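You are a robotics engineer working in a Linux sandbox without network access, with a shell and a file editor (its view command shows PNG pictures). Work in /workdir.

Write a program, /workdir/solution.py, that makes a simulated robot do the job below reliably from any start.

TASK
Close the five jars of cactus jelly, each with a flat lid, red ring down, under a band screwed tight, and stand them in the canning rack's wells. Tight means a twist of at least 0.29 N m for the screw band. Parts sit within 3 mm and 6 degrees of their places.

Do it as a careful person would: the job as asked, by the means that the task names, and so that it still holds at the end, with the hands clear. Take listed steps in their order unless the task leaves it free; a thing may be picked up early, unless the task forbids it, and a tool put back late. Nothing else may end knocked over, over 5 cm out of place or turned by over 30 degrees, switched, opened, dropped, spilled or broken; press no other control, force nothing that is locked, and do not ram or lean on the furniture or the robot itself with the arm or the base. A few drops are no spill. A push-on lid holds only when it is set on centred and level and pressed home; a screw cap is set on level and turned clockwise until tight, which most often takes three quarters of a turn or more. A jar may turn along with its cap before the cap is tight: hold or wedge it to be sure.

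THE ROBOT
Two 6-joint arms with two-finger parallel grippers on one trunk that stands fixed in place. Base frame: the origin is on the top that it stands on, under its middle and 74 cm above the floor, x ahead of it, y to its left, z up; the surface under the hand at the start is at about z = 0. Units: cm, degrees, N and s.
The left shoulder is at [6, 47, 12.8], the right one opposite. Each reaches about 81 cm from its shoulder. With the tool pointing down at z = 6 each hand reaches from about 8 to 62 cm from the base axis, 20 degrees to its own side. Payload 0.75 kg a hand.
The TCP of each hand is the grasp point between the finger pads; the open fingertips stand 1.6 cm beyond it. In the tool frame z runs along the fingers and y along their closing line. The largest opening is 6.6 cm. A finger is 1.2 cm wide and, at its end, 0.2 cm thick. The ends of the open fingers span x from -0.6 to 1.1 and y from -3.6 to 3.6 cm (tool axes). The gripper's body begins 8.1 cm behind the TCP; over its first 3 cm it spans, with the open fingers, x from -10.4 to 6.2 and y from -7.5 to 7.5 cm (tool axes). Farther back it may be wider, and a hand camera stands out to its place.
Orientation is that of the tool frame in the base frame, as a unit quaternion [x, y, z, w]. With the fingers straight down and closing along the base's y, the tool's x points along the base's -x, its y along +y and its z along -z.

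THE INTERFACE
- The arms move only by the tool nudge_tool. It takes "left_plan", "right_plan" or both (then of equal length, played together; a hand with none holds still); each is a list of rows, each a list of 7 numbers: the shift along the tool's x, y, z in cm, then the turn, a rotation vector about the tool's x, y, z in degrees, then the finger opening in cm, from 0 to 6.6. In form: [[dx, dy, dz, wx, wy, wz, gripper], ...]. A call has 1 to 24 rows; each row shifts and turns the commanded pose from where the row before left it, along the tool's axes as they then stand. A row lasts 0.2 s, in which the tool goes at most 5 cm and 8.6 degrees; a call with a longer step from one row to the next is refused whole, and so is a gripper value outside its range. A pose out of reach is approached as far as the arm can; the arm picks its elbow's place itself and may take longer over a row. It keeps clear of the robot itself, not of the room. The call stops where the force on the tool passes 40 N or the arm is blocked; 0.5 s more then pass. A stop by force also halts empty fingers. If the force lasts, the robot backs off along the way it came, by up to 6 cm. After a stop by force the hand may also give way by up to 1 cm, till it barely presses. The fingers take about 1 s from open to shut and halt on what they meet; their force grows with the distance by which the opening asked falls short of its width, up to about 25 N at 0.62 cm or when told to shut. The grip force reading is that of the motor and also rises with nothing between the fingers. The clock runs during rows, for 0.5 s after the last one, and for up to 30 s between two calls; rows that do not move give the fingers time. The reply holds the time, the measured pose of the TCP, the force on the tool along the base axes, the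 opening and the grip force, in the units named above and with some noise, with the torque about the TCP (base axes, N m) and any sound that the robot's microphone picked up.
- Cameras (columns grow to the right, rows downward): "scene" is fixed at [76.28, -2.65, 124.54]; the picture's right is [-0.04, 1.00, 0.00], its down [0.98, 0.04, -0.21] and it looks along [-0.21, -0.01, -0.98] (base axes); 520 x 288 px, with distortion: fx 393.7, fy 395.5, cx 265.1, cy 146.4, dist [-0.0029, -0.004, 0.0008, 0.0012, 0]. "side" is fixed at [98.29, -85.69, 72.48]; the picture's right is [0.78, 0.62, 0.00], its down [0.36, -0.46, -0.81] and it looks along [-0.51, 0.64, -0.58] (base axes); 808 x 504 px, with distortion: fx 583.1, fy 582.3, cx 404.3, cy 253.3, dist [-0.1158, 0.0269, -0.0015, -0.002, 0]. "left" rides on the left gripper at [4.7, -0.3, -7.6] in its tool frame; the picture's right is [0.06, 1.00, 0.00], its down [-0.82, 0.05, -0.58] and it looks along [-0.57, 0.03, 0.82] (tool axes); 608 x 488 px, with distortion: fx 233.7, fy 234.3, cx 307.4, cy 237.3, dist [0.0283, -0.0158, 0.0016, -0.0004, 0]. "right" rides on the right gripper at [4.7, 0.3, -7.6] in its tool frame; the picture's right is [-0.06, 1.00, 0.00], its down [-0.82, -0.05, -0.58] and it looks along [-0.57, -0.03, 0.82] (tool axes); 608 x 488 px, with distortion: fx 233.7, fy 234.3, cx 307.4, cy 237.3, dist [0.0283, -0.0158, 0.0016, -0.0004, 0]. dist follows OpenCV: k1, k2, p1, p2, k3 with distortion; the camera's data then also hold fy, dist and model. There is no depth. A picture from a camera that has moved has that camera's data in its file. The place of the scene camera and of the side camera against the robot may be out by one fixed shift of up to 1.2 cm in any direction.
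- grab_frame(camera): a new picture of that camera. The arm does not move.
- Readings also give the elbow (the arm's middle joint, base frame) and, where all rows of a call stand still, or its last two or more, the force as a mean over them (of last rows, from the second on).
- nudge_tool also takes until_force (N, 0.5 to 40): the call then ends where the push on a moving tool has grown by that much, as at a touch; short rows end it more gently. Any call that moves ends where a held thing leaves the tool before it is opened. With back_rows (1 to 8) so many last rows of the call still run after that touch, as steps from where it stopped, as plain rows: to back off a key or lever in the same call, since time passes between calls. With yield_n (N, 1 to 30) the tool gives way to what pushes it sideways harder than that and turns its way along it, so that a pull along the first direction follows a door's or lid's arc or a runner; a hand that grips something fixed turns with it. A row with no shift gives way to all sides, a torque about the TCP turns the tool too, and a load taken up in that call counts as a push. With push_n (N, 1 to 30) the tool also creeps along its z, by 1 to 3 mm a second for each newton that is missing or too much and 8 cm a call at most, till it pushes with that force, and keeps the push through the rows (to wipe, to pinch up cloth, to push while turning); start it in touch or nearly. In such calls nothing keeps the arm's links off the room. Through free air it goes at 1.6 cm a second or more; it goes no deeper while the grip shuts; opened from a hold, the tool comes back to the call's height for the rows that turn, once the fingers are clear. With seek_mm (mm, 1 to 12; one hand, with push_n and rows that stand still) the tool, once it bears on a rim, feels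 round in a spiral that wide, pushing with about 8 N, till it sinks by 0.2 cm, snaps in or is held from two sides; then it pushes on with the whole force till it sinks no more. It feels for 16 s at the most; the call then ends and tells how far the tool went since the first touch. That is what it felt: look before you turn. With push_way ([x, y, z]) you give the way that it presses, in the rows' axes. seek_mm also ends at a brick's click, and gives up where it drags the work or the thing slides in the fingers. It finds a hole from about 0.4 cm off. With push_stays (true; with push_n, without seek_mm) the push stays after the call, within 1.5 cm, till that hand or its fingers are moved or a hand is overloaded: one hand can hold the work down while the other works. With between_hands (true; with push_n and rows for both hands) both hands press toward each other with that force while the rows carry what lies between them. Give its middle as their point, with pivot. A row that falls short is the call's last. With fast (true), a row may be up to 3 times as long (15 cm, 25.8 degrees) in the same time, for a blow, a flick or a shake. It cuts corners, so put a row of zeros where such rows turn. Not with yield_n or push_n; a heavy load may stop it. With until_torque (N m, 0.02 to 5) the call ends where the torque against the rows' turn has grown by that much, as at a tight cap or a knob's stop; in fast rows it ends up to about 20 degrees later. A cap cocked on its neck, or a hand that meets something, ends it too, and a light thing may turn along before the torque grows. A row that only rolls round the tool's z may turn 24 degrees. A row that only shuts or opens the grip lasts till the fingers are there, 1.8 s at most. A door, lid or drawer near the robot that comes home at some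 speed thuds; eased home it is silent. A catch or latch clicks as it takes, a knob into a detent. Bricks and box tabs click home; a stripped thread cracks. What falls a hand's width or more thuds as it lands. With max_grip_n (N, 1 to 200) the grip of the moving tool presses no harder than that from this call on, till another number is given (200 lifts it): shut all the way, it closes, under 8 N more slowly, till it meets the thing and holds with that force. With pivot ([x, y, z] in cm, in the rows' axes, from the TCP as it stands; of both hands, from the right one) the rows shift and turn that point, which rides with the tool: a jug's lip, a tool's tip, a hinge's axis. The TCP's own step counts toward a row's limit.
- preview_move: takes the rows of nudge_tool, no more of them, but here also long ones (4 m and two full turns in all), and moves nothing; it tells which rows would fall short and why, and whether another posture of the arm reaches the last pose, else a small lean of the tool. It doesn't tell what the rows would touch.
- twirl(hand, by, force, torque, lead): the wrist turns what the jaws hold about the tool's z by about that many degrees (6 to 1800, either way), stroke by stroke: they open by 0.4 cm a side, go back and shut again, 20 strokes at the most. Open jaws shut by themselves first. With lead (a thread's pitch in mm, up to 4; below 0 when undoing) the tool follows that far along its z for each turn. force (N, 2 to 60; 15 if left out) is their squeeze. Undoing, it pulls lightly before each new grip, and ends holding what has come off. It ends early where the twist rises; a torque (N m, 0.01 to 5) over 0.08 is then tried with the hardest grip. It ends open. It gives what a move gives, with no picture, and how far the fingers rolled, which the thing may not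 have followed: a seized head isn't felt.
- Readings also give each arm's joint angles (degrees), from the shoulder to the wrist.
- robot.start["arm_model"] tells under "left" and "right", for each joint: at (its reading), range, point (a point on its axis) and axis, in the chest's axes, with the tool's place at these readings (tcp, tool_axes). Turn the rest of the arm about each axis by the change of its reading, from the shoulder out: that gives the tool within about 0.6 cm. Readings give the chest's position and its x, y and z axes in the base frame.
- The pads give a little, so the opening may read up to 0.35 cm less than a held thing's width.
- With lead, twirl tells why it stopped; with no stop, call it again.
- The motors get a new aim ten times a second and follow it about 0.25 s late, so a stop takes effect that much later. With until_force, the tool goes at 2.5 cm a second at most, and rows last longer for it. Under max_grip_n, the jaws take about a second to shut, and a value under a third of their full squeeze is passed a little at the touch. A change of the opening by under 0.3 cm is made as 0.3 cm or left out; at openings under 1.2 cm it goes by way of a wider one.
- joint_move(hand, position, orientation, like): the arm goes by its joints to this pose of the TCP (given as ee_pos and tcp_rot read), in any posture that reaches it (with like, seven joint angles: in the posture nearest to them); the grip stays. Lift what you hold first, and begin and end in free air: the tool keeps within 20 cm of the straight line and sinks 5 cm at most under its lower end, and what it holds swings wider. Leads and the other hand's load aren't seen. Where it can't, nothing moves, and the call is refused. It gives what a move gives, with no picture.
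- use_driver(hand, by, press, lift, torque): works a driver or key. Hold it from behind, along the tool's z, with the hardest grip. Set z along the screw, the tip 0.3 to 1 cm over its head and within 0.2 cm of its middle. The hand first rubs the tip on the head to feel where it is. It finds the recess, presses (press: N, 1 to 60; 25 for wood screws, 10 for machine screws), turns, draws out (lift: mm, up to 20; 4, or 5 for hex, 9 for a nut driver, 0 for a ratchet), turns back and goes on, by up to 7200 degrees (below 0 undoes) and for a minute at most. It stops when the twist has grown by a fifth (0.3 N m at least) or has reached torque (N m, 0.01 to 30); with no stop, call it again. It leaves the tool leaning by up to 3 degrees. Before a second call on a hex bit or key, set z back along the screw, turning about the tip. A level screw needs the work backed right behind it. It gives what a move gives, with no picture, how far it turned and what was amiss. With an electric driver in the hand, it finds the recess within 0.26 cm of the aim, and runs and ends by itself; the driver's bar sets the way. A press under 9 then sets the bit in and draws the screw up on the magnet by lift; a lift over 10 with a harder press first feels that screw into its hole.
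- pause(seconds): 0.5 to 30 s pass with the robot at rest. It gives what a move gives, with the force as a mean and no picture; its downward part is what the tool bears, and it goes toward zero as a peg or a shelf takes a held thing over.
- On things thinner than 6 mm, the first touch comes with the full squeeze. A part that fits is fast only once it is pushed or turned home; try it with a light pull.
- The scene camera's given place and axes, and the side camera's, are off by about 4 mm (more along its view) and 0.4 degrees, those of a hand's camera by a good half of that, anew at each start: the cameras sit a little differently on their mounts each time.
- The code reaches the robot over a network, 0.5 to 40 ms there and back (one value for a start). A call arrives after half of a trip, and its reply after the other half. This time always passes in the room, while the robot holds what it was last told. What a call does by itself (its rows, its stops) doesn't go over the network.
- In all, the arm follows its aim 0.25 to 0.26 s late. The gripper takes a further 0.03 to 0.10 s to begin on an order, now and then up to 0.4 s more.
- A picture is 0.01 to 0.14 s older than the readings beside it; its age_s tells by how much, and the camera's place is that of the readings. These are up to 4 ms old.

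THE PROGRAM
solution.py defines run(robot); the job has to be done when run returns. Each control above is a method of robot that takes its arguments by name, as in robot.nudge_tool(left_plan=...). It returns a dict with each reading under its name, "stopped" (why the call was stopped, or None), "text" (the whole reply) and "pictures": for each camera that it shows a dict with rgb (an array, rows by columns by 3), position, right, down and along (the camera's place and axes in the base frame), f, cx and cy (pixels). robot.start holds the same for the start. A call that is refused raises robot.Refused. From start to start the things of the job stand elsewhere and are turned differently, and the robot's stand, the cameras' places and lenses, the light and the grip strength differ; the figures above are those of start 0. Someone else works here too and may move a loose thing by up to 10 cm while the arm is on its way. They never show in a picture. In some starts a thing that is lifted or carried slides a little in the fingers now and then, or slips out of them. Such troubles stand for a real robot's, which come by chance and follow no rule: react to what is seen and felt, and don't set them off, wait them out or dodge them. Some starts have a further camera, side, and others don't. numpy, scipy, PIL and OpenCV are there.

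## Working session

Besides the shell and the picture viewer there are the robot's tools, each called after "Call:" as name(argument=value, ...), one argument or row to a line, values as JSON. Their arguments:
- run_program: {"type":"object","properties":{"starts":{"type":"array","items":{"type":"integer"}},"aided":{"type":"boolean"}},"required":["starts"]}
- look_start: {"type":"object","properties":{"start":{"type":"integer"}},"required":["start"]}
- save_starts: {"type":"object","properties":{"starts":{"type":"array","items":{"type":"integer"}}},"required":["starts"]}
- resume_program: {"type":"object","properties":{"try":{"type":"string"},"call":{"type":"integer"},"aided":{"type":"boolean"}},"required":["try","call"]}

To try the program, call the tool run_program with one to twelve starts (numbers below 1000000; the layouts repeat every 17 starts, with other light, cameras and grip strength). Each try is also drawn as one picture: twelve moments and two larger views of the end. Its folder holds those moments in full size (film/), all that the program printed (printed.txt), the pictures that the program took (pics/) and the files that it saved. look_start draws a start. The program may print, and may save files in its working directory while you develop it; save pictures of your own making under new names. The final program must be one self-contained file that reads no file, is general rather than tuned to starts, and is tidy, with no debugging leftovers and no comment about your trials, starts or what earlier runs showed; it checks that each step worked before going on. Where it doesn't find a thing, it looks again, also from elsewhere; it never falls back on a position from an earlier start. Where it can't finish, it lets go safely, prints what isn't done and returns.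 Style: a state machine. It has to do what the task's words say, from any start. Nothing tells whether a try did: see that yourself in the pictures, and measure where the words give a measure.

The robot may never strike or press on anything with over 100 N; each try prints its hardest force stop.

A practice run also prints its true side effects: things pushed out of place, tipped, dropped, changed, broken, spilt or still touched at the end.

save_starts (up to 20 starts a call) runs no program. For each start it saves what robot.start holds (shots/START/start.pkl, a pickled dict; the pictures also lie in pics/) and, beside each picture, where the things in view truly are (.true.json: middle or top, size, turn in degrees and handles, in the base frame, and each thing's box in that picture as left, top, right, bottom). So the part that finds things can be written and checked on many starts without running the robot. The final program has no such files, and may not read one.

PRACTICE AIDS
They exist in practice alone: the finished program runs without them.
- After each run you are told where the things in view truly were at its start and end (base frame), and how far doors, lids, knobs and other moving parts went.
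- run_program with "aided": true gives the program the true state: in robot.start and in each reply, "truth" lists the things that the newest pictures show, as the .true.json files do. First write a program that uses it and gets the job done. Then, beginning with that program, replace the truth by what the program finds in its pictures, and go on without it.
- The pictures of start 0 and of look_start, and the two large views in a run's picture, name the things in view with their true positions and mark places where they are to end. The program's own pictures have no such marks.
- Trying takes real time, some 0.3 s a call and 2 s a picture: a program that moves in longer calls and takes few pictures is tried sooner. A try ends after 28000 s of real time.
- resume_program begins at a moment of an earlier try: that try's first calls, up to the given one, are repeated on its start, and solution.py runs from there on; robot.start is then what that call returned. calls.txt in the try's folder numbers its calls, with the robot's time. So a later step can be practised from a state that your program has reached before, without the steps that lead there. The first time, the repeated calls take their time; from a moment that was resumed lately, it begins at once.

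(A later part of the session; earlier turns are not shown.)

```bash
cd /workdir && wc -l src/*.py && cat src/f_job.py
```

```text
    92 src/a_base.py
   423 src/b_vision.py
   463 src/c_arm.py
    83 src/d_find.py
   160 src/e_room.py
   991 src/f_job.py
    58 src/z_dev.py
  2270 total


# ---------------------------------------------------------------- the job

JAR_HEIGHT, CLOSED_HEIGHT = BULK["jar"][1], BULK["closed jar"][1]
LID_RISE = 0.19  # a seated lid's top above the rim
BAND_RISE = 1.3  # a band's top above the rim, when it is well round the lid and not yet on the thread
JAR_WEIGHT, LID_SQUEEZE, SWIVEL_SQUEEZE = 4.0, 9.0, 7.0  # N
KINDS = ("jar", "lid", "band")  # in the order in which they are put together
TIGHT, MOST_STROKES = 0.29, 8  # N m, and tries to reach it
MOST_TROUBLES, MOST_SETBACKS = 40, 8  # in all, and without any progress between them
NECK_GRIP, BODY_GRIP, BAND_GRIP = 0.75, 4.5, 1.7  # from the top of an open jar, of a lying one and of a closed one
ROOT_PITCHES, YAWS = (32.0, 44.0, 54.0, 62.0, 70.0), (0, 10, -10, 20, -20, 30, -30)
# Views for calibration: ahead, aside, distance, pitch, roll and yaw.
VIEWS = [(-6, -6, 28, 0, 0, 0), (-4, 6, 26, 0, 60, 0), (0, 0, 24, 5, 130, 0), (0, -3, 24, 10, 60, 0), (8, 0, 26, 30, 0, 0),
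         (0, -3, 24, 15, -60, 0), (-2, 2, 24, 5, -130, 0), (-3, -2, 22, 22, -55, 35), (-2, -3, 22, 28, 0, -30)]
# Where missing parts are looked for, from the middle of the mat or the board: ahead, and outward.
SEARCH = [(-3, 0), (-22, 14), (-24, -3), (-6, 20), (10, 20), (8, -9), (8, 9), (-12, -9), (0, -22), (-12, -24)]


class Grip:
    """Where a point of the tool goes, counted from the top of a part, and how the tool is turned.

    Its stops are the places that it passes there: how far ahead, and how far up."""

    def __init__(self, point, offset, r, stops=((0.0, 0.0), (0.0, 3.0)), up=UP):
        self.point, self.offset, self.r = point, offset, r
        self.ahead = unit(cross(r[:, 1], UP))
        self.stops = [offset + ahead * self.ahead + rise * up for ahead, rise in stops]


def lid_grips(yaw, normal, height):
    """A lid is wider than the fingertips open, so they come down beyond its middle and draw back round it."""
    for off, pitch in itertools.product((0, 20, -20, 40, -40), (40, 32, 46, 22)):
        tilt = swing(UP, normal)
        r = tilt @ attitude(yaw + off, pitch)
        depth = np.clip(height - 3.3 * abs(r[2, 1]) + 0.05, 0.3, 1.25)
        beyond_middle = max((depth - 0.1) * np.tan((pitch + 11.3) * RADIAN) + 0.15, 0.8 + 0.55 * (depth - 0.3))
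        yield Grip(HEEL, tilt @ (beyond_middle * heading(yaw + off) - depth * UP), r, ((0.0, 0.0), (1.7, 0.0), (1.7, 3.0)))


def band_grips(yaw, normal):
    """A band is pinched by its wall."""
    for off, pitch, side in itertools.product((0, 25, -25, 50, -50), (15, 3, 27), (1, -1)):
        r = swing(UP, normal) @ attitude(yaw + off, pitch)
        yield Grip(PAD, -side * 3.25 * r[:, 1] - (0.55 - 0.5 * np.sin(pitch * RADIAN)) * normal, r)


def neck_grips(yaw, pitch):
    return [Grip(WAIST, -NECK_GRIP * UP, attitude(yaw + off, pitch), ((0.0, 0.0), (0.0, 3.2))) for off in YAWS]


def lying_grips(jar):
    """The fingers come down beyond the foot, or beyond an open mouth, and slide along the body as low as they can.

    Their leading edges lean over the jar, and so roll it into the middle."""
    by_mouth, by_foot = [(True, pitch) for pitch in (14, 7, 22)], [(False, pitch) for pitch in (-10, -3, 5)]
    for bank, (mouth, pitch) in itertools.product((0, 4, -4, 8, -8, 13, -13), by_mouth * (jar.kind == "lying jar") + by_foot):
        r, up = (turn(jar.normal, bank) @ v for v in (attitude(bearing(jar.normal), pitch), UP))
        tips = (box((TIP_FRONT, TIP_BACK), (-3.4, 3.4), (TIP_Z, TIP_Z), 7) - BLADE) @ r.T
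        low, along = (0.25 - BULK["jar"][0] - tips[:, 2].min()) / up[2], tips @ jar.normal
        end = BODY_GRIP + 0.1 - along.min() if mouth else BODY_GRIP - BULK[jar.kind][1] - 2.0 - along.max()
        stops = ((end, 6.6), (end, 2.6), (end, low), (0.45 * end, low), (0.0, low), (0.0, low / 3))
        yield Grip(BLADE, -BODY_GRIP * jar.normal, r, stops, up)


def root_grips(yaw, pitch):
    """A closed jar is wider than the fingertips open, so they come down beyond it and their roots take its band."""
    return [Grip(ROOT, -BAND_GRIP * UP, attitude(yaw + off, pitch), ((0.0, 0.0), (0.0, 4.6))) for off in YAWS]


def crowding(gap):
    """The cost of having no more room than this."""
    return np.exp(-1.5 * np.maximum(gap, -5.0))


def levelled(r, held):
    """The tool's axes, turned so that what it holds is level."""
    return swing(r @ held.normal, UP) @ r


def seen_well(part, quality=0.4):
    return part.quality > quality and part.shown > 0.3


class Work(Part):
    """The jar that is being closed: the kind of part that is uppermost on it, and how far its band has been turned."""
    lost = False  # DEV

    def __init__(self, centre):
        super().__init__("jar", centre)
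        self.top, self.strokes, self.tight, self.lost = "jar", 0, False, False


class Job:
    """The states of the job. Each does one step, checks it, and gives the state that comes next."""

    def __init__(self, robot):
        self.link, self.room = Link(robot), Room()
        self.arms = self.left, self.right = [Arm(self.link, hand, self.room) for hand in ("left", "right")]
        self.map_room(robot.start)
        self.busy = self.left  # the arm that worked last
        self.station = None  # the spot of the mat where the jars are closed
        self.work = None
        self.stowed = {}  # the closed jars, by their wells
        self.tried = []  # the ways to the rack that have been begun with the jar in work
        self.free_twists = []  # what it takes to turn a band that is still loose
        self.troubles = self.setbacks = self.slack_bands = 0

    def run(self, state):
        while state:
            checkpoint(self, state)  # DEV
            try:
                state = state()
            except Trouble as trouble:
                state = self.recover(trouble)

    @property
    def change(self):
        """A step that has failed is tried again from another side."""
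        return (0, 0, 12, -12, 22, -22)[self.setbacks % 6]

    # ------------------------------------------------------------ looking

    def make_way_for(self, arm):
        """One arm works at a time; the other waits on its own side."""
        (self.left if arm is self.right else self.right).park()
        self.busy = arm
        return arm

    def map_room(self, reply=None):
        reply = reply or self.link.call("grab_frame", camera="scene")
        self.room.fit(Shot(reply["pictures"]["scene"]), [arm.shoulder for arm in self.arms])

    def domain(self, arm):
        """The fixture that an arm takes its parts from, and their kinds."""
        return (self.room.mat, ("lid", "band")) if arm is self.left else (self.room.board, ("jar",))

    def loose(self, kind):
        return [part for part in self.room.of_kind(kind) if part is not self.work]

    def missing(self, kind):
        """How many parts of a kind must be lying loose without being known."""
        used = self.work is not None and KINDS.index(kind) <= KINDS.index(self.work.top)
        held = kind != "jar" and self.left.held is not None and self.left.held.kind == kind
        lying = len(self.loose("lying jar")) if kind == "jar" else 0
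        return WELLS - len(self.stowed) - used - held - lying - len(self.loose(kind))

    def notice(self, shot, kinds):
        """Takes note of the loose parts that a picture shows near by. One too many is one that has been moved."""
        self.room.hide_card(shot)
        taken = [jar for jar in (self.work, *self.stowed.values()) if jar]
        found = [part for part in parts_in(shot, kinds, USUAL_TOP[kinds[0]] - 0.5) if part.shown > 0.55
                 and size(part.centre - shot.origin) < 40 and all(apart(part.centre, jar.centre) > 6 for jar in taken)
                 and (part.kind != "jar" or abs(part.foot[2] - self.room.floor(part.foot)) < 1.5)]
        new = [part for part in found if all(apart(part.centre, known.centre) > 3.5 for known in self.loose(part.kind))]
        for part in found:
            self.room.learn(part)
        for part in new:
            tell(self, "new", part)  # DEV
            unseen = [known for known in self.loose(part.kind) if known not in found and apart(known.centre, part.centre) < 12]
            if unseen and self.missing(part.kind) < 0:
                self.room.forget(min(unseen, key=lambda known: apart(known.centre, part.centre)))
        if "jar" in kinds and self.missing("jar") > 0:
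            for jar in self.lying_in(shot, "lying jar", taken):
                tell(self, "new", jar)  # DEV
                self.room.learn(jar)

    def lying_in(self, shot, kind, taken):
        shot = shot.copy()
        for jar in (*taken, *self.loose("jar")):
            shot.hide_ahead(jar.outline(), 3)
        return lying_jars_in(shot, kind, self.room.floor)

    def search(self, arm):
        """Looks over an arm's side of the top, from place after place, till all its parts are known."""
        fixture, kinds = self.domain(arm)
        for ahead, outward in SEARCH:
            if max(map(self.missing, kinds)) > 0:
                place = fixture.world([ahead, outward * np.sign(arm.shoulder[1]), USUAL_TOP[kinds[0]] - 1])
                if shot := self.make_way_for(arm).try_view(place, 22, 10 if ahead > -20 else -4, yaw=self.change):
                    self.notice(shot, kinds)

    def calibrate(self, arm):
        """Learns the errors of an arm's readings, and where its parts are. Gives the rack's turn."""
        room, (fixture, kinds) = self.room, self.domain(arm)
        axes = turn(UP, arm.facing(fixture.origin))
        middle = at_height(arm.shoulder, USUAL_TOP[kinds[0]]) + min(apart(arm.shoulder, fixture.origin), 45) * axes[:, 0]
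        shots = [arm.view(middle + axes @ [ahead, aside, 0], *pose, study_fingers=True) for ahead, aside, *pose in VIEWS]
        for shot in shots:
            room.hide_card(shot)
        adjust(arm, shots, kinds)
        rack = room.rack
        for distance, pitch in ((24, 25), (20, 46)):
            shot = arm.view(at_height(rack.origin, WELL_HEIGHT), distance, pitch)
            rack = find_rack(shot, rack, 4.0)
            for k, well in wells_in(shot, rack).items():
                arm.note(shot, ("well", k), wells_of(rack)[k] - rack.origin + room.rack.origin, well)
        places = arm.model.calibrate()
        wells = {key[1]: at for key, at in places.items() if key[0] == "well"}
        if len(wells) < 3:
            raise Trouble("the rack's wells are not seen")
        log("calibrated", arm.hand, len(arm.model.sightings), arm.model.error, arm.model.fitness, len(wells), rack.yaw)  # DEV
        arm.park()
        for key, at in places.items():
            if key[0] in kinds:
                room.learn(Part(key[0], at))
        return rack_through(wells, np.ones(len(wells)), rack).yaw

    def examine(self, shot, part, reach=2.5):
        """Finds a part again in a picture from close by. Where it is gone, notes what is seen instead."""
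        found = locate_tilted(shot, locate(shot, part.kind, part.centre, part.normal, reach, 0.6 * reach, 8.0))
        self.room.forget(part)
        tell(self, "examine", found)  # DEV
        if seen_well(found) and abs(found.centre[2] - part.centre[2]) < 1.8:
            if reach < 2 or kind_by_colour(shot, found.centre, found.normal) in (part.kind, None):
                return self.room.learn(found)
        self.notice(shot, ("jar",) if part.kind == "jar" else ("lid", "band"))
        raise Trouble(f"the {part.kind} is not where it was")

    def measure_hold(self, arm, shot):
        """Finds how a part sits in the fingers, where it may have slid or swivelled, and masks it in the picture."""
        (p, r), held, fits = shot.tool, arm.held, []
        guess = held.moved(p, r)
        searches = [partial(locate_held, shot, held, 0.6, 6), partial(locate_held, shot, held, 1.5, 36)]
        if held.kind in ("lid", "band"):
            searches.insert(0, lambda: locate(shot, held.kind, guess.centre, guess.normal, 1.2, 0.8, 10.0).moved(-r.T @ p, r.T))
        for search in searches:
            found = search()
            log("hold", found.kind, "q %.2f %.2f" % (found.quality, found.shown), "moved", r @ (found.centre - held.centre), "%.1f" % angle_between(found.normal, held.normal), "w", arm.width, arm.read("finger_force"), "ahead/up", ((r @ (found.centre - HEEL)) @ np.array([cross(r[:, 1], UP), UP]).T), arm.touches(found))  # DEV
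            fits += [found] if seen_well(found, 0.45 if arm.load else 0.3) and arm.touches(found) else []
            if fits and fits[-1].quality > 0.45:
                break
        if fits:
            arm.held = max(fits, key=lambda fit: fit.quality - 0.04 * size(fit.centre - held.centre))
            tell(self, "hold", arm.held.moved(p, r))  # DEV
            shot.hide(arm.held.moved(p, r).outline(), 4)
        return bool(fits)

    def check_hold(self, arm):
        shot = arm.look()
        if not (arm.gripping and (self.measure_hold(arm, shot) or arm.load)):
            raise Trouble(f"the {arm.held.kind} does not sit in the fingers as it should")
        return shot

    def top_in(self, shot, reach):
        """The top of the jar in work, if a picture shows it standing within this reach of its last place."""
        jar, others = self.work, [*self.stowed.values(), *self.loose("jar")]
        self.room.hide_card(shot)
        tops = [top for top in parts_in(shot, ("band",) if jar.tight else KINDS, jar.centre[2] + 0.4)
                if abs(top.centre[2] - jar.centre[2]) < 2.5 and apart(top.centre, jar.centre) < reach
                and all(apart(top.centre, other.centre) > 5 for other in others)]
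        return min(tops, key=lambda top: apart(top.centre, jar.centre), default=None)

    def top_of_work(self, arm):
        """The part that is uppermost on the jar in work, and the picture that shows it."""
        jar = self.work
        for distance, pitch in ((15, 20), (26, 15)):
            shot = arm.view(jar.centre, distance, pitch, yaw=self.change)
            if top := self.top_in(shot, 12):
                log("work shows", top.kind, "off %.2f rise %.2f lean %.1f" % (apart(top.centre, jar.centre), top.centre[2] - jar.centre[2], top.lean))  # DEV
                tell(self, "top", top)  # DEV
                return top, shot
        jar.lost = True
        raise Trouble("the jar in work is not seen")

    def place_work(self, at, lost=False):
        """Takes note of where the jar in work stands. An open one that is off the mat is to be fetched anew."""
        jar = self.work
        jar.centre, jar.lost = at_height(at, self.room.floor(at) + JAR_HEIGHT), lost
        self.room.forget(jar)
        self.room.parts.append(jar)
        if jar.top == "jar" and not lost and self.room.mat.inside(at, MAT_SIZE) < 2.5:
            self.work = None

    # ------------------------------------------------------------ planning
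< truncated lines 286-709 >
...RISE + 0.1, 1.4)
        self.leave(arm)
        return self.inspect_station

    def take_band(self, band=None, then=None):
        def grips(band):
            return band_grips(arm.facing(band.centre) + self.change, band.normal)

        arm = self.left
        band, grip = self.choose("band", band, grips)
        arm.travel(PAD, band.centre + 4.5 * UP + 0.5 * grip.ahead, grip.r)
        band = self.recheck(band)
        arm.opening = 2.6
        grip = self.best_grip(arm, [band], grips, self.under(band))[1]
        arm.travel(PAD, band.centre + grip.offset + 2 * band.normal, grip.r, (band, *self.under(band)), exact=0.12)
        arm.put(PAD, band.centre + grip.offset, step=0.6, exact=0.08)
        if not 0.4 < arm.fingers(0.0) < 1.3:
            log("w", arm.width)  # DEV
            raise Trouble("the fingers have missed the band's wall")
        self.room.forget(band)
        arm.hold(band)
        arm.shift(3 * UP, step=1.0)
        self.check_hold(arm)
        return then or (self.inspect_station if self.under(band) else self.set_band)

    def set_band(self):
        """A band fits the lid closely. Where its wall comes to rest on the lid, it is lifted and tried a little to one side."""
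        arm = self.left
        for beside in (0 * UP, 0 * UP, *0.13 * spokes(UP, 3)):
            self.over_jar("lid")
            self.lower_on_jar(BAND_RISE, 0.8, beside)
            self.check_hold(arm)
            log("set", beside, arm.carried.centre - self.work.centre, "%.1f" % arm.carried.lean, arm.read("contact_force"))  # DEV
            if arm.carried.foot[2] + 3.45 * np.sin(arm.carried.lean * RADIAN) < self.work.centre[2] + LID_RISE - 0.22:
                self.leave(arm)
                return self.inspect_station
            arm.shift(1.6 * UP, step=0.5, learn=False)
        raise Trouble("the band catches on the lid")

    def tighten(self, band):
        """One stroke of the wrist. Where the fingertips have slid on a band that is down, they take a firmer hold."""
        jar = self.work
        if jar.strokes >= MOST_STROKES:
            jar.tight, self.slack_bands = True, self.slack_bands + 1
            return self.inspect_closed_jar
        down = jar.strokes > 1 and band.centre[2] - jar.centre[2] < 0.65
        stroke = (WedgedStroke if down and jar.strokes % 4 else Stroke)(self.left, band, not jar.strokes, self.free_twists)
        stroke.press()
        jar.strokes += 1
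        jar.tight = stroke.turn()
        return self.inspect_station

    # ------------------------------------------------------------ standing it in the rack

    def take_closed_jar(self, well, arm, pitch):
        self.tried.append((well, arm, pitch))
        self.make_way_for(arm).open()
        self.check_rack(arm, well)
        jar = Part("closed jar", self.work.centre + (CLOSED_HEIGHT - JAR_HEIGHT) * UP)
        grip = self.best_grip(arm, [jar], lambda jar: root_grips(arm.facing(jar.centre), pitch), (self.work, self.room.rack))[1]
        clear = max(grip.r[2] @ (ROOT - PAD), 0.0)
        for back, up, reach, spare in ((6.0, 5.0, 2.0, []), (0.07 * (pitch - 30), 2.5, 0.8, [self.work])):
            arm.travel(ROOT, jar.centre - back * grip.ahead + (clear + up) * UP, grip.r, spare, exact=0.15)
            band = locate(arm.look(), "band", jar.centre, UP, reach, 0.4 * reach, 2.0)
            log("closed", band.centre - jar.centre, "q %.2f %.2f" % (band.quality, band.shown))  # DEV
            if not seen_well(band):
                raise Trouble("the closed jar is not where it was")
            jar.centre = band.centre
        arm.put(ROOT, jar.centre + (clear + 0.3) * UP, step=0.7, exact=0.06)
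        arm.put(ROOT, jar.centre + 0.3 * UP, step=0.35, exact=0.1)
        arm.put(ROOT, jar.centre + grip.offset, step=0.3)
        log("at", arm.pose[0] + arm.pose[1] @ ROOT - jar.centre - grip.offset, arm.read("contact_force"))  # DEV
        if not 5.9 < arm.fingers(5.0) < 6.5:
            log("w", arm.width)  # DEV
            raise Trouble("the fingers have missed the closed jar")
        self.room.forget(self.work)
        arm.hold(jar, JAR_WEIGHT)
        arm.held.centre -= EY * arm.held.centre[1]
        arm.shift(4.2 * UP, step=0.6)
        return partial(self.stow, arm, well, pitch)

    def check_rack(self, arm, well):
        """Measures the rack from where the hand will come to this well; if it has been moved, finds it again."""
        room, free = self.room, [k for k in range(WELLS) if k not in self.stowed]
        for distance, pitch, yaw in ((19, 35, 0), (22, 40, 15), (16, 45, -15)):
            shot = arm.view(wells_of(room.rack)[well], distance, pitch, yaw=yaw + self.change)
            for jar in (self.work, *self.stowed.values()):
                shot.hide_ahead(jar.outline(), 3)
            wells = wells_in(shot, room.rack, free)
            if well in wells or len(wells) > 2:
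                break
        else:
            self.move_rack(find_rack(arm.view(at_height(room.rack.origin, WELL_HEIGHT), 30, 20), room.rack, 11.0))
            raise Trouble("the well is not where it was")
        before = wells_of(room.rack)[well]  # DEV
        self.move_rack(rack_through({k: ring.centre for k, ring in wells.items()},
                                    [ring.quality * (2 if k == well else 1) for k, ring in wells.items()], room.rack))
        log("well", well, wells_of(room.rack)[well], "moved", wells_of(room.rack)[well] - before, well in wells and wells[well].centre - wells_of(room.rack)[well], {k: round(float(w.quality), 2) for k, w in wells.items()})  # DEV

    def move_rack(self, rack):
        self.room.rack = rack
        for well, jar in self.stowed.items():
            jar.centre = self.jar_in(well).centre

    def stow(self, arm, well, pitch):
        """The jar hides its ring from the camera, so the hand feels whether it goes in, and tries beside if not."""
        ring, foot = wells_of(self.room.rack)[well], arm.held.foot
        with arm.unladen():
            grip = self.best_grip(arm, [self.jar_in(well)], lambda jar: root_grips(arm.facing(ring), pitch), [self.room.rack])[1]
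        arm.travel(foot, ring + 2.0 * UP, levelled(grip.r, arm.held))
        for ahead, aside in ((0.1, 0), (0.6, 0), (-0.35, 0), (0.1, 0.55), (0.1, -0.55), (1.1, 0)):
            beside = ahead * grip.ahead + aside * cross(UP, grip.ahead)
            arm.put(foot, ring + beside + 0.8 * UP, step=0.5, exact=0.07)
            arm.put(foot, ring + beside - 1.5 * UP, step=0.3, learn=False)
            log("probe", beside, "foot", arm.carried.foot - ring, "F", arm.read("contact_force"), arm.width)  # DEV
            if arm.carried.foot[2] < ring[2] - 0.7:
                break
            if arm.carried.foot[2] > ring[2] + 0.5:
                raise Trouble("something is in the way above the ring")
            arm.shift(2.3 * UP, step=0.5, learn=False)
        else:
            raise Trouble("the jar does not go into its ring")
        spot = at_height(arm.carried.foot, RACK_FLOOR)
        arm.put(foot, spot - 0.2 * UP, step=0.3, learn=False)
        log("down", arm.carried.foot - spot, "F", arm.read("contact_force"))  # DEV
        self.leave(arm, spot)
        return self.inspect_closed_jar

    def inspect_closed_jar(self):
        """Sees where the closed jar stands. Once it is in its well, looks over the station for the next."""
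        band = self.top_of_work(self.busy)[0]
        if band.lean > 6:
            raise Trouble("the closed jar stands askew")
        self.work.centre = band.centre - (CLOSED_HEIGHT - JAR_HEIGHT) * UP
        stands_in = next((well for well in range(WELLS) if apart(band.centre, self.jar_in(well).centre) < 1.0
                          and abs(band.centre[2] - self.jar_in(well).centre[2]) < 0.5), None)
        well, arm, pitch = self.next_move(Part("closed jar", band.centre), stands_in)
        if well != stands_in:
            return partial(self.take_closed_jar, well, arm, pitch)
        self.stowed[well] = self.room.learn(self.jar_in(well))
        self.work, self.tried, self.setbacks = None, [], 0
        if len(self.stowed) < WELLS:
            self.notice(self.busy.view(self.station, 26, 20), ("lid", "band"))
        return self.next_step

    # ------------------------------------------------------------ troubles, and the end

    def recover(self, trouble):
        print("Trouble:", trouble)
        self.troubles, self.setbacks = self.troubles + 1, self.setbacks + 1
        if HALT: return None  # DEV
        if self.troubles > MOST_TROUBLES + 3 or self.setbacks > MOST_SETBACKS + 3:
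            for arm in self.arms:
                arm.release()
            return self.report
        return self.regroup

    def regroup(self):
        """Gets the hands clear, finds out what they still hold, and picks the job up from there."""
        for arm in self.arms:
            if arm.held and not arm.gripping:
                if arm.held.kind not in ("lid", "band") and self.work:
                    self.place_work(arm.carried.middle, lost=True)
                arm.held, arm.load = None, 0.0
            arm.withdraw()
        given_up = self.troubles > MOST_TROUBLES or self.setbacks > MOST_SETBACKS
        for arm in self.arms:
            if arm.held and arm.held.kind not in ("lid", "band"):
                self.work = self.work or Work(arm.carried.centre)
                arm.load = JAR_WEIGHT
                return partial(self.bring_jar, arm, self.setbacks > 2)
        if self.left.held and (given_up or self.setbacks > 3):
            return self.put_aside
        if given_up:
            return self.finish
        if self.station is None:
            return self.survey
        return self.next_step if self.work and (self.work.lost or self.work.tight) else self.take_stock

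    def take_stock(self):
        if self.work:
            self.work.top = self.top_of_work(self.make_way_for(self.left))[0].kind
        for arm in self.arms:
            self.search(arm)
        return self.next_step

    def finish(self):
        if self.left.held:
            self.put_aside()
        for arm in (self.busy, *self.arms):
            arm.park()
        return self.report

    def report(self):
        undone = WELLS - len(self.stowed)
        print(f"Not done: {undone} of the jars do not stand closed in the rack." if undone else "All jars stand closed in the rack.")
        if self.slack_bands:
            print(f"Not done: {self.slack_bands} of the bands did not reach the twist that counts as tight.")


class Stroke:
    """Turns a band by friction: the open fingertips press on its flange while the wrist rolls."""

    POINT, OPENING, DEPTH = np.array([0.2, 0.0, TIP_Z]), 6.25, 0.0
    FIRST, LAST, LIGHT, FIRM = -162.0, 160.0, 18.0, 28.0

    def __init__(self, arm, band, loose, free_twists):
        self.arm, self.centre, self.yaw = arm, band.centre, arm.facing(band.centre)
        self.loose, self.free_twists = loose, free_twists
        self.roll, self.force, self.lopsided = self.FIRST, 0.0, 0.0
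        self.shift, self.tilt, self.miss = np.zeros((3, 3))

    @property
    def free_twist(self):
        return np.median(self.free_twists or 0.15)

    def command(self, roll, force):
        arm, r = self.arm, to_matrix(self.tilt) @ attitude(self.yaw, 0.0, roll)
        near = arm.q + np.eye(6)[5] * (self.roll - roll) * np.sign(arm.model.axes[5, 2])
        q = arm.model.solve(self.centre + self.shift - r @ self.POINT, r, near, self.POINT)[0]
        return q + arm.lead(q, np.array([0, 1, 1, 0, 0, 0]) * min(force / 4, 1), force)

    def step(self, by, force):
        """Rolls on, then trims the pose by what is felt. Gives the twist against the roll."""
        arm, count = self.arm, max(2, int(abs(by) / 8) + 1)
        commands = [self.command(self.roll + by * k / count, self.force + (force - self.force) * k / count) for k in range(1, count + 1)]
        arm.send(commands + commands[-1:] * 3)
        self.roll, self.force = self.roll + by, force
        (p, r), torque = arm.pose, arm.read("ft_torque")
        self.miss, self.lopsided = p + r @ self.POINT - self.centre, torque @ r[:, 0]
        self.tilt += 0.3 * r[:, 0] * self.lopsided
        self.shift = np.r_[self.shift[:2] - 0.3 * self.miss[:2], self.miss[2]]
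        log("  roll %4d %2d" % (self.roll, force), "e", self.miss, "F", arm.read("contact_force"), "T", torque @ r, "w %.2f" % arm.width, angles(self))  # DEV
        return -float(torque @ r[:, 2])

    def press(self):
        arm, r = self.arm, attitude(self.yaw, 0.0, self.FIRST)
        arm.travel(self.POINT, self.centre + 3 * UP, r, exact=0.15)
        band = locate(arm.look(), "band", self.centre, UP, 1.0, 0.5, 3.0)
        log("band", band.centre - self.centre, band.quality)  # DEV
        if not seen_well(band):
            raise Trouble("the band is not where it was")
        self.centre = band.centre
        arm.fingers(self.OPENING)
        arm.put(self.POINT, self.centre + 0.6 * UP, step=0.8, exact=0.06)
        arm.put(self.POINT, self.centre - self.DEPTH * UP, step=0.2, learn=False)
        self.step(0, 8.0)
        self.step(0, self.LIGHT)

    def lift(self):
        self.step(0, 0.0)
        self.arm.put(self.POINT, self.centre + 3 * UP, attitude(self.yaw, 0.0, self.roll), step=1.0)

    def turn(self):
        """Tells whether the band is tight. Where it gets stiff, the hand goes on in short steps and presses harder."""
        stiff = []
        while self.roll < self.LAST and size(self.miss[:2]) < 0.65 and len(stiff) < 10:
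            twist = self.step(min(10 if stiff else 30, self.LAST - self.roll), self.FIRM if stiff else self.LIGHT)
            if self.loose and self.roll < self.FIRST + 130:
                self.free_twists.append(twist)
            else:
                stiff = [*stiff, twist - self.free_twist] if twist > self.free_twist + 0.12 else []
            if len(stiff) > 3 and np.median(stiff[-4:]) > TIGHT + 0.05:
                break
        self.lift()
        log("twists", np.array(stiff), self.free_twist)  # DEV
        return len(stiff) > 3 and np.median(stiff[-4:]) > TIGHT


class WedgedStroke(Stroke):
    """The fingertips press on the lid, inside the flange, and are spread against the flange's edge."""

    POINT, OPENING, DEPTH = PAD, 4.6, 0.2

    def turn(self):
        twists = []
        for count in range(10):
            self.step(3, self.FIRM)
            if count and abs(self.lopsided) < 0.35:
                self.arm.fingers(6.0)
                while len(twists) < 14 and self.arm.width < 5.3 and size(self.miss[:2]) < 0.65 and np.sum(np.array(twists) > TIGHT + 0.03) < 4:
                    twists.append(self.step(6, self.FIRM) - self.free_twist)
                self.arm.fingers(self.OPENING)
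                break
        self.lift()
        log("twists wedged", np.array(twists), self.free_twist)  # DEV
        return np.sum(np.array(twists) > TIGHT) > 1


def run(robot):
    job = Job(robot)
    job.run(job.survey)
```

```bash
cd /workdir && sed -n 284,500p src/f_job.py
```

```text
        """The first of these parts and its grips that has enough room, or else the one with the most."""
        tried = []
        for part in parts:
            for grip in grips(part):
                tried.append((self.room_for(arm, part, grip, spare), part, grip))
                if tried[-1][0] > enough:
                    return part, grip
        gap, part, grip = max(tried, key=lambda option: option[0], default=(-1, None, None))
        log("  ! little room", arm.hand, "%.2f" % gap)  # DEV
        if gap < -min(0.1 * self.setbacks, 0.4):
            raise Trouble(f"the {arm.hand} hand has no room to take the next part" if tried else "a part is missing")
        return part, grip

    def jar_in(self, well):
        return Part("closed jar", at_height(wells_of(self.room.rack)[well], RACK_FLOOR + CLOSED_HEIGHT))

    def waiting_jars(self):
        """The open jars in the order in which they are taken: those that crowd the rack go first."""
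        return sorted(self.loose("jar"), key=lambda jar: apart(jar.centre, self.room.rack.origin))

    def gaps_round(self, jar):
        """By arm and pitch, the room in each grip on a closed jar: to the card, each well's jar and each waiting jar."""
        others, tables = [*map(self.jar_in, range(WELLS)), *self.waiting_jars()], {}
        for arm, pitch in itertools.product((self.left, self.right), ROOT_PITCHES):
            table = [np.full(1 + len(others), -np.inf)]
            for grip in root_grips(arm.facing(jar.centre), pitch):
                postures = [arm.posture(grip.point, jar.centre + stop, grip.r) for stop in grip.stops]
                if all(q is not None for q in postures):
                    points = np.vstack([arm.bulk(q) for q in postures])
                    gaps = [self.room.card_distance(points) - 0.5, *(other.distance(points).min() + 0.3 for other in others)]
                    table.append(np.minimum(gaps, min(map(arm.ease, postures))))
            tables[arm, pitch] = np.array(table)
        return tables

    def next_move(self, closed_jar, stands_in):
        """Plans the least crowded way to fill the rack, and gives its first move: the well, the arm and its pitch.

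        A jar that neither arm can take all the way is handed over in a well that both reach."""
        free, waiting = set(range(WELLS)) - set(self.stowed), 1 + WELLS + np.arange(len(self.waiting_jars()))
        places = {well: self.gaps_round(self.jar_in(well)) for well in free}
        places.update(here=self.gaps_round(closed_jar), station=self.gaps_round(Part("closed jar", self.station + CLOSED_HEIGHT * UP)))

        @cache
        def move(source, well, filled):
            standing = [0, *(1 + k for k in (*self.stowed, *filled)), *waiting[len(filled):]]
            costs = {way: 0.15 + 0.3 * (way[1] / 70) ** 6 + 0.6 * (source == "here") * self.tried.count((well, *way))
                     + sum(crowding(places[end][way][:, standing].min(1).max()) for end in (source, well)) for way in places[well]}
            way = min(costs, key=costs.get)
            return 0.0 if source == "here" and well == stands_in else costs[way], well, *way

        def filling(well, filled):
            source = "station" if filled else "here"
            ways = [[move(source, well, filled)]] + [[move(source, via, filled), move(via, well, filled)] for via in free - filled - {well, stands_in if not filled else None}]
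            return min(ways, key=cost)

        def cost(moves):
            return sum(step[0] for step in moves)

        plan = min(([step for n, well in enumerate(order) for step in filling(well, frozenset(order[:n]))]
                    for order in itertools.permutations(free)), key=cost)
        log("plan", [("%.2f" % c, w, a.hand[0], int(p)) for c, w, a, p in plan])  # DEV
        return plan[0][1:]

    def room_to_deliver(self, arm, spot, pitch):
        jar = Part("jar", spot + JAR_HEIGHT * UP)
        return max(self.room_for(arm, jar, grip, self.room.parts) for grip in neck_grips(arm.facing(spot), pitch)[:5])

    def station_cost(self, spot):
        if self.left.posture(PAD, spot + 17 * UP, attitude(self.left.facing(spot))) is None:
            return np.inf
        lids = sorted(apart(lid.centre, spot) for lid in self.loose("lid")) + [np.inf] * 2
        gaps = [2 * (lids[0] - 6.5), lids[1] - 10.5, max(self.room_to_deliver(self.right, spot, pitch) for pitch in (45, 50, 55))]
        return crowding(np.array(gaps)).sum() + 0.1 * len(self.bands_near(spot))

    def bands_near(self, spot):
        return [band for band in self.loose("band") if apart(band.centre, spot) < 8.5]

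    def free_spot(self, arm):
        """The spot of an arm's mat or board with the most room round it."""
        fixture, extent, room, reach = (self.room.mat, MAT_SIZE, 11.0, 42) if arm is self.left else (self.room.board, BOARD_SIZE, 18.0, 48)
        spots = fixture.world(box(*np.outer(np.array(extent) / 2 - 4.6, [-1, 1]), (MAT_TOP, MAT_TOP)))
        others = [self.station, self.station + 2 * EY, self.room.rack.origin, *(part.middle for part in self.room.parts)]
        return max(spots, key=lambda spot: min(room, *(apart(spot, at) for at in others)) - 0.03 * abs(apart(spot, arm.shoulder) - reach))

    def carrying_attitude(self, arm, place):
        """The tool's axes for setting down what it holds, from the side that has room; a jar may lean a little for reach."""
        held, options = arm.held, []
        level = arm.pose[1] if held.kind == "closed jar" else levelled(arm.pose[1], held)
        yaw, top = arm.facing(place) - bearing(cross(level[:, 1], UP)), Part(held.kind, place + BULK[held.kind][1] * UP)
        for lean, off in itertools.product((0, 3, 6) if arm.load else (0,), (*YAWS, 40, -40)):
            grip = Grip(held.centre, 0 * UP, turn(UP, yaw + off) @ turn(level[:, 1], -lean) @ level)
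            with arm.unladen():
                options.append((min(self.room_for(arm, top, grip, [self.work]), 0.75 * BERTH) - 0.2 * lean, grip.r))
        return max(options, key=lambda option: option[0])[1]

    # ------------------------------------------------------------ getting ready

    def survey(self):
        for arm in (self.right, self.left):
            arm.park()
        self.map_room()
        before, yaws = self.room.rack.origin, [self.calibrate(arm) for arm in self.arms]
        self.map_room()
        if apart(before, self.room.rack.origin) > 1.0:
            raise Trouble("the rack has been moved")
        self.room.rack = Spot(*self.room.rack.origin[:2], yaws[-1])
        log("rack", self.room.rack.origin, yaws)  # DEV
        for arm in (self.right, self.left):
            self.search(arm)
        return self.choose_station

    def choose_station(self):
        """The jars are closed near the corner of the mat that both hands reach; the mat keeps them from turning."""
        corner = np.array([3.8, 3.8, 0.0]) - np.array([*MAT_SIZE, 0.0]) / 2
        spots = [self.room.mat.world(corner + [x, y, MAT_TOP]) for x in (0, 1.5, 3.5, 6) for y in (0, 2)]
        self.station = min(spots, key=self.station_cost)
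        log("station", self.station, len(self.room.parts))  # DEV
        return self.next_step

    def next_step(self):
        """Goes on with the jar in work, or else makes room for the next one and fetches it."""
        if self.work:
            return self.find_work if self.work.lost else self.inspect_closed_jar if self.work.tight else self.inspect_station
        if len(self.stowed) == WELLS:
            return self.finish
        for jar in sorted(self.loose("lying jar"), key=lambda jar: -jar.middle[1]):
            if not self.loose("jar") or jar.middle[1] > self.room.rack.origin[1] - RACK_RADIUS:
                return partial(self.stand_up, jar)
        if not self.loose("jar"):
            return self.look_for_jars
        if self.left.held and self.left.held.kind == "band":
            return self.put_aside
        for band in self.bands_near(self.station):
            if not self.left.held:
                return partial(self.take_band, band, self.put_aside)
        crowded = any(apart(lid.centre, self.station) < 14 for lid in self.loose("lid"))
        return self.take_lid if crowded and not self.left.held else self.take_jar

    def set_down(self, arm, spot):
        """Stands what an arm holds on a spot and takes the hand away. Gives the part as it then stands."""
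        def top(r):
            return spot - UP * ((np.vstack([arm.held.outline(), FINGER]) - arm.held.centre) @ r[2]).min()

        kind, r = arm.held.kind, self.carrying_attitude(arm, spot)
        arm.travel(arm.held.centre, top(r) + 3 * UP, r)
        if kind != "closed jar" and self.measure_hold(arm, arm.look()):
            r = self.carrying_attitude(arm, spot)
        arm.put(arm.held.centre, top(r) + 0.6 * UP, r, step=0.8, exact=0.2)
        arm.put(arm.held.centre, top(r) + (0.1 - 0.09 * arm.load) * UP, step=0.25, learn=False)
        self.leave(arm, spot)
        return Part(kind, spot + BULK[kind][1] * UP)

    def leave(self, arm, spot=None):
        """Lets go of what has been set down, and takes the fingers off it the way they came."""
        held, ahead = arm.held, unit(cross(arm.aim[1][:, 1], UP))
        if arm.load:
            arm.load = 0.0
            arm.shift(0.1 * UP, learn=False)
            self.place_work(spot)
        arm.let_go(2.0 if held.kind == "band" else OPEN)
        if held.kind == "lid":
            arm.shift(-min(0.4, arm.pose[0][2] + arm.pose[1][2] @ HEEL - self.room.floor(arm.pose[0])) * UP, step=0.3, learn=False)
        arm.shift(1.5 * (ahead if held.kind == "lid" else UP), step=0.5, learn=False)
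        arm.shift(3.2 * UP, step=0.9)
        if held.kind == "lid" and arm.fingers(5.6, force=LID_SQUEEZE) > 5.9:
            arm.held = held
            raise Trouble("the lid has stayed in the fingers")

    def put_aside(self):
        self.room.learn(self.set_down(self.make_way_for(self.left), self.free_spot(self.left)))
        return self.next_step

    # ------------------------------------------------------------ the open jar

    def look_for_jars(self):
        self.search(self.right)
        if not self.loose("jar") and not self.loose("lying jar"):
            raise Trouble("no further jar is seen")
        return self.next_step

    def find_work(self):
        """The jar in work has fallen or has been moved. Looks where it was last, then over the whole top."""
        jar, kind = self.work, "lying closed jar" if self.work.strokes else "lying jar"
        places = sorted([at_height(jar.centre, 4), *box((22, 62), (-54, 54), (4, 4), 20)], key=lambda place: apart(place, jar.centre))
        for arm in sorted(self.arms, key=lambda arm: arm is not self.busy):
            for place in [place for place in places if place is places[0] or 25 < apart(place, arm.shoulder) < 64]:
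                shot = self.make_way_for(arm).try_view(place, 25, 8, yaw=self.change)
                if shot and (top := self.top_in(shot, np.inf)):
                    jar.top = top.kind
                    self.place_work(top.centre)
                    return self.next_step
                for lying in self.lying_in(shot, kind, [*self.stowed.values(), *self.loose("lying jar")]) if shot else ():
                    tell(self, "found", lying)  # DEV
                    self.room.forget(jar)
                    self.work = jar if jar.strokes else None
                    return partial(self.stand_up, self.room.learn(lying))
        raise Trouble("the jar in work is not found")

    def stand_up(self, jar):
        """Takes a lying jar by its body, with the nearer hand."""
        def seen(shot, reach):
            found = locate_lying(shot, jar.kind, jar.middle, bearing(jar.normal), self.room.floor(jar.middle), reach)
            tell(self, "lying", found)  # DEV
            self.room.forget(jar)
            if not seen_well(found, 0.33) or reach > 1 and mouth_shows(shot, found) < mouth_shows(shot, Part(jar.kind, found.foot, -found.normal)):
                raise Trouble("the lying jar is not where it was")
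            return self.room.learn(found)

        arm = min(self.arms, key=lambda arm: apart(arm.shoulder, jar.middle))
        if arm.held:
            return self.put_aside
        self.make_way_for(arm).open()
        jar = seen(arm.view(jar.middle - 3 * heading(arm.facing(jar.middle)), 22, 3, yaw=self.change), 2.0)
        grip = self.best_grip(arm, [jar], lying_grips)[1]
        log("grip", to_vector(attitude(bearing(jar.normal)).T @ grip.r), (grip.stops[0] - grip.offset) @ jar.normal, self.room_for(arm, jar, grip))  # DEV
        arm.travel(BLADE, jar.centre + grip.stops[0], grip.r, exact=0.12)
        before = jar  # DEV
```

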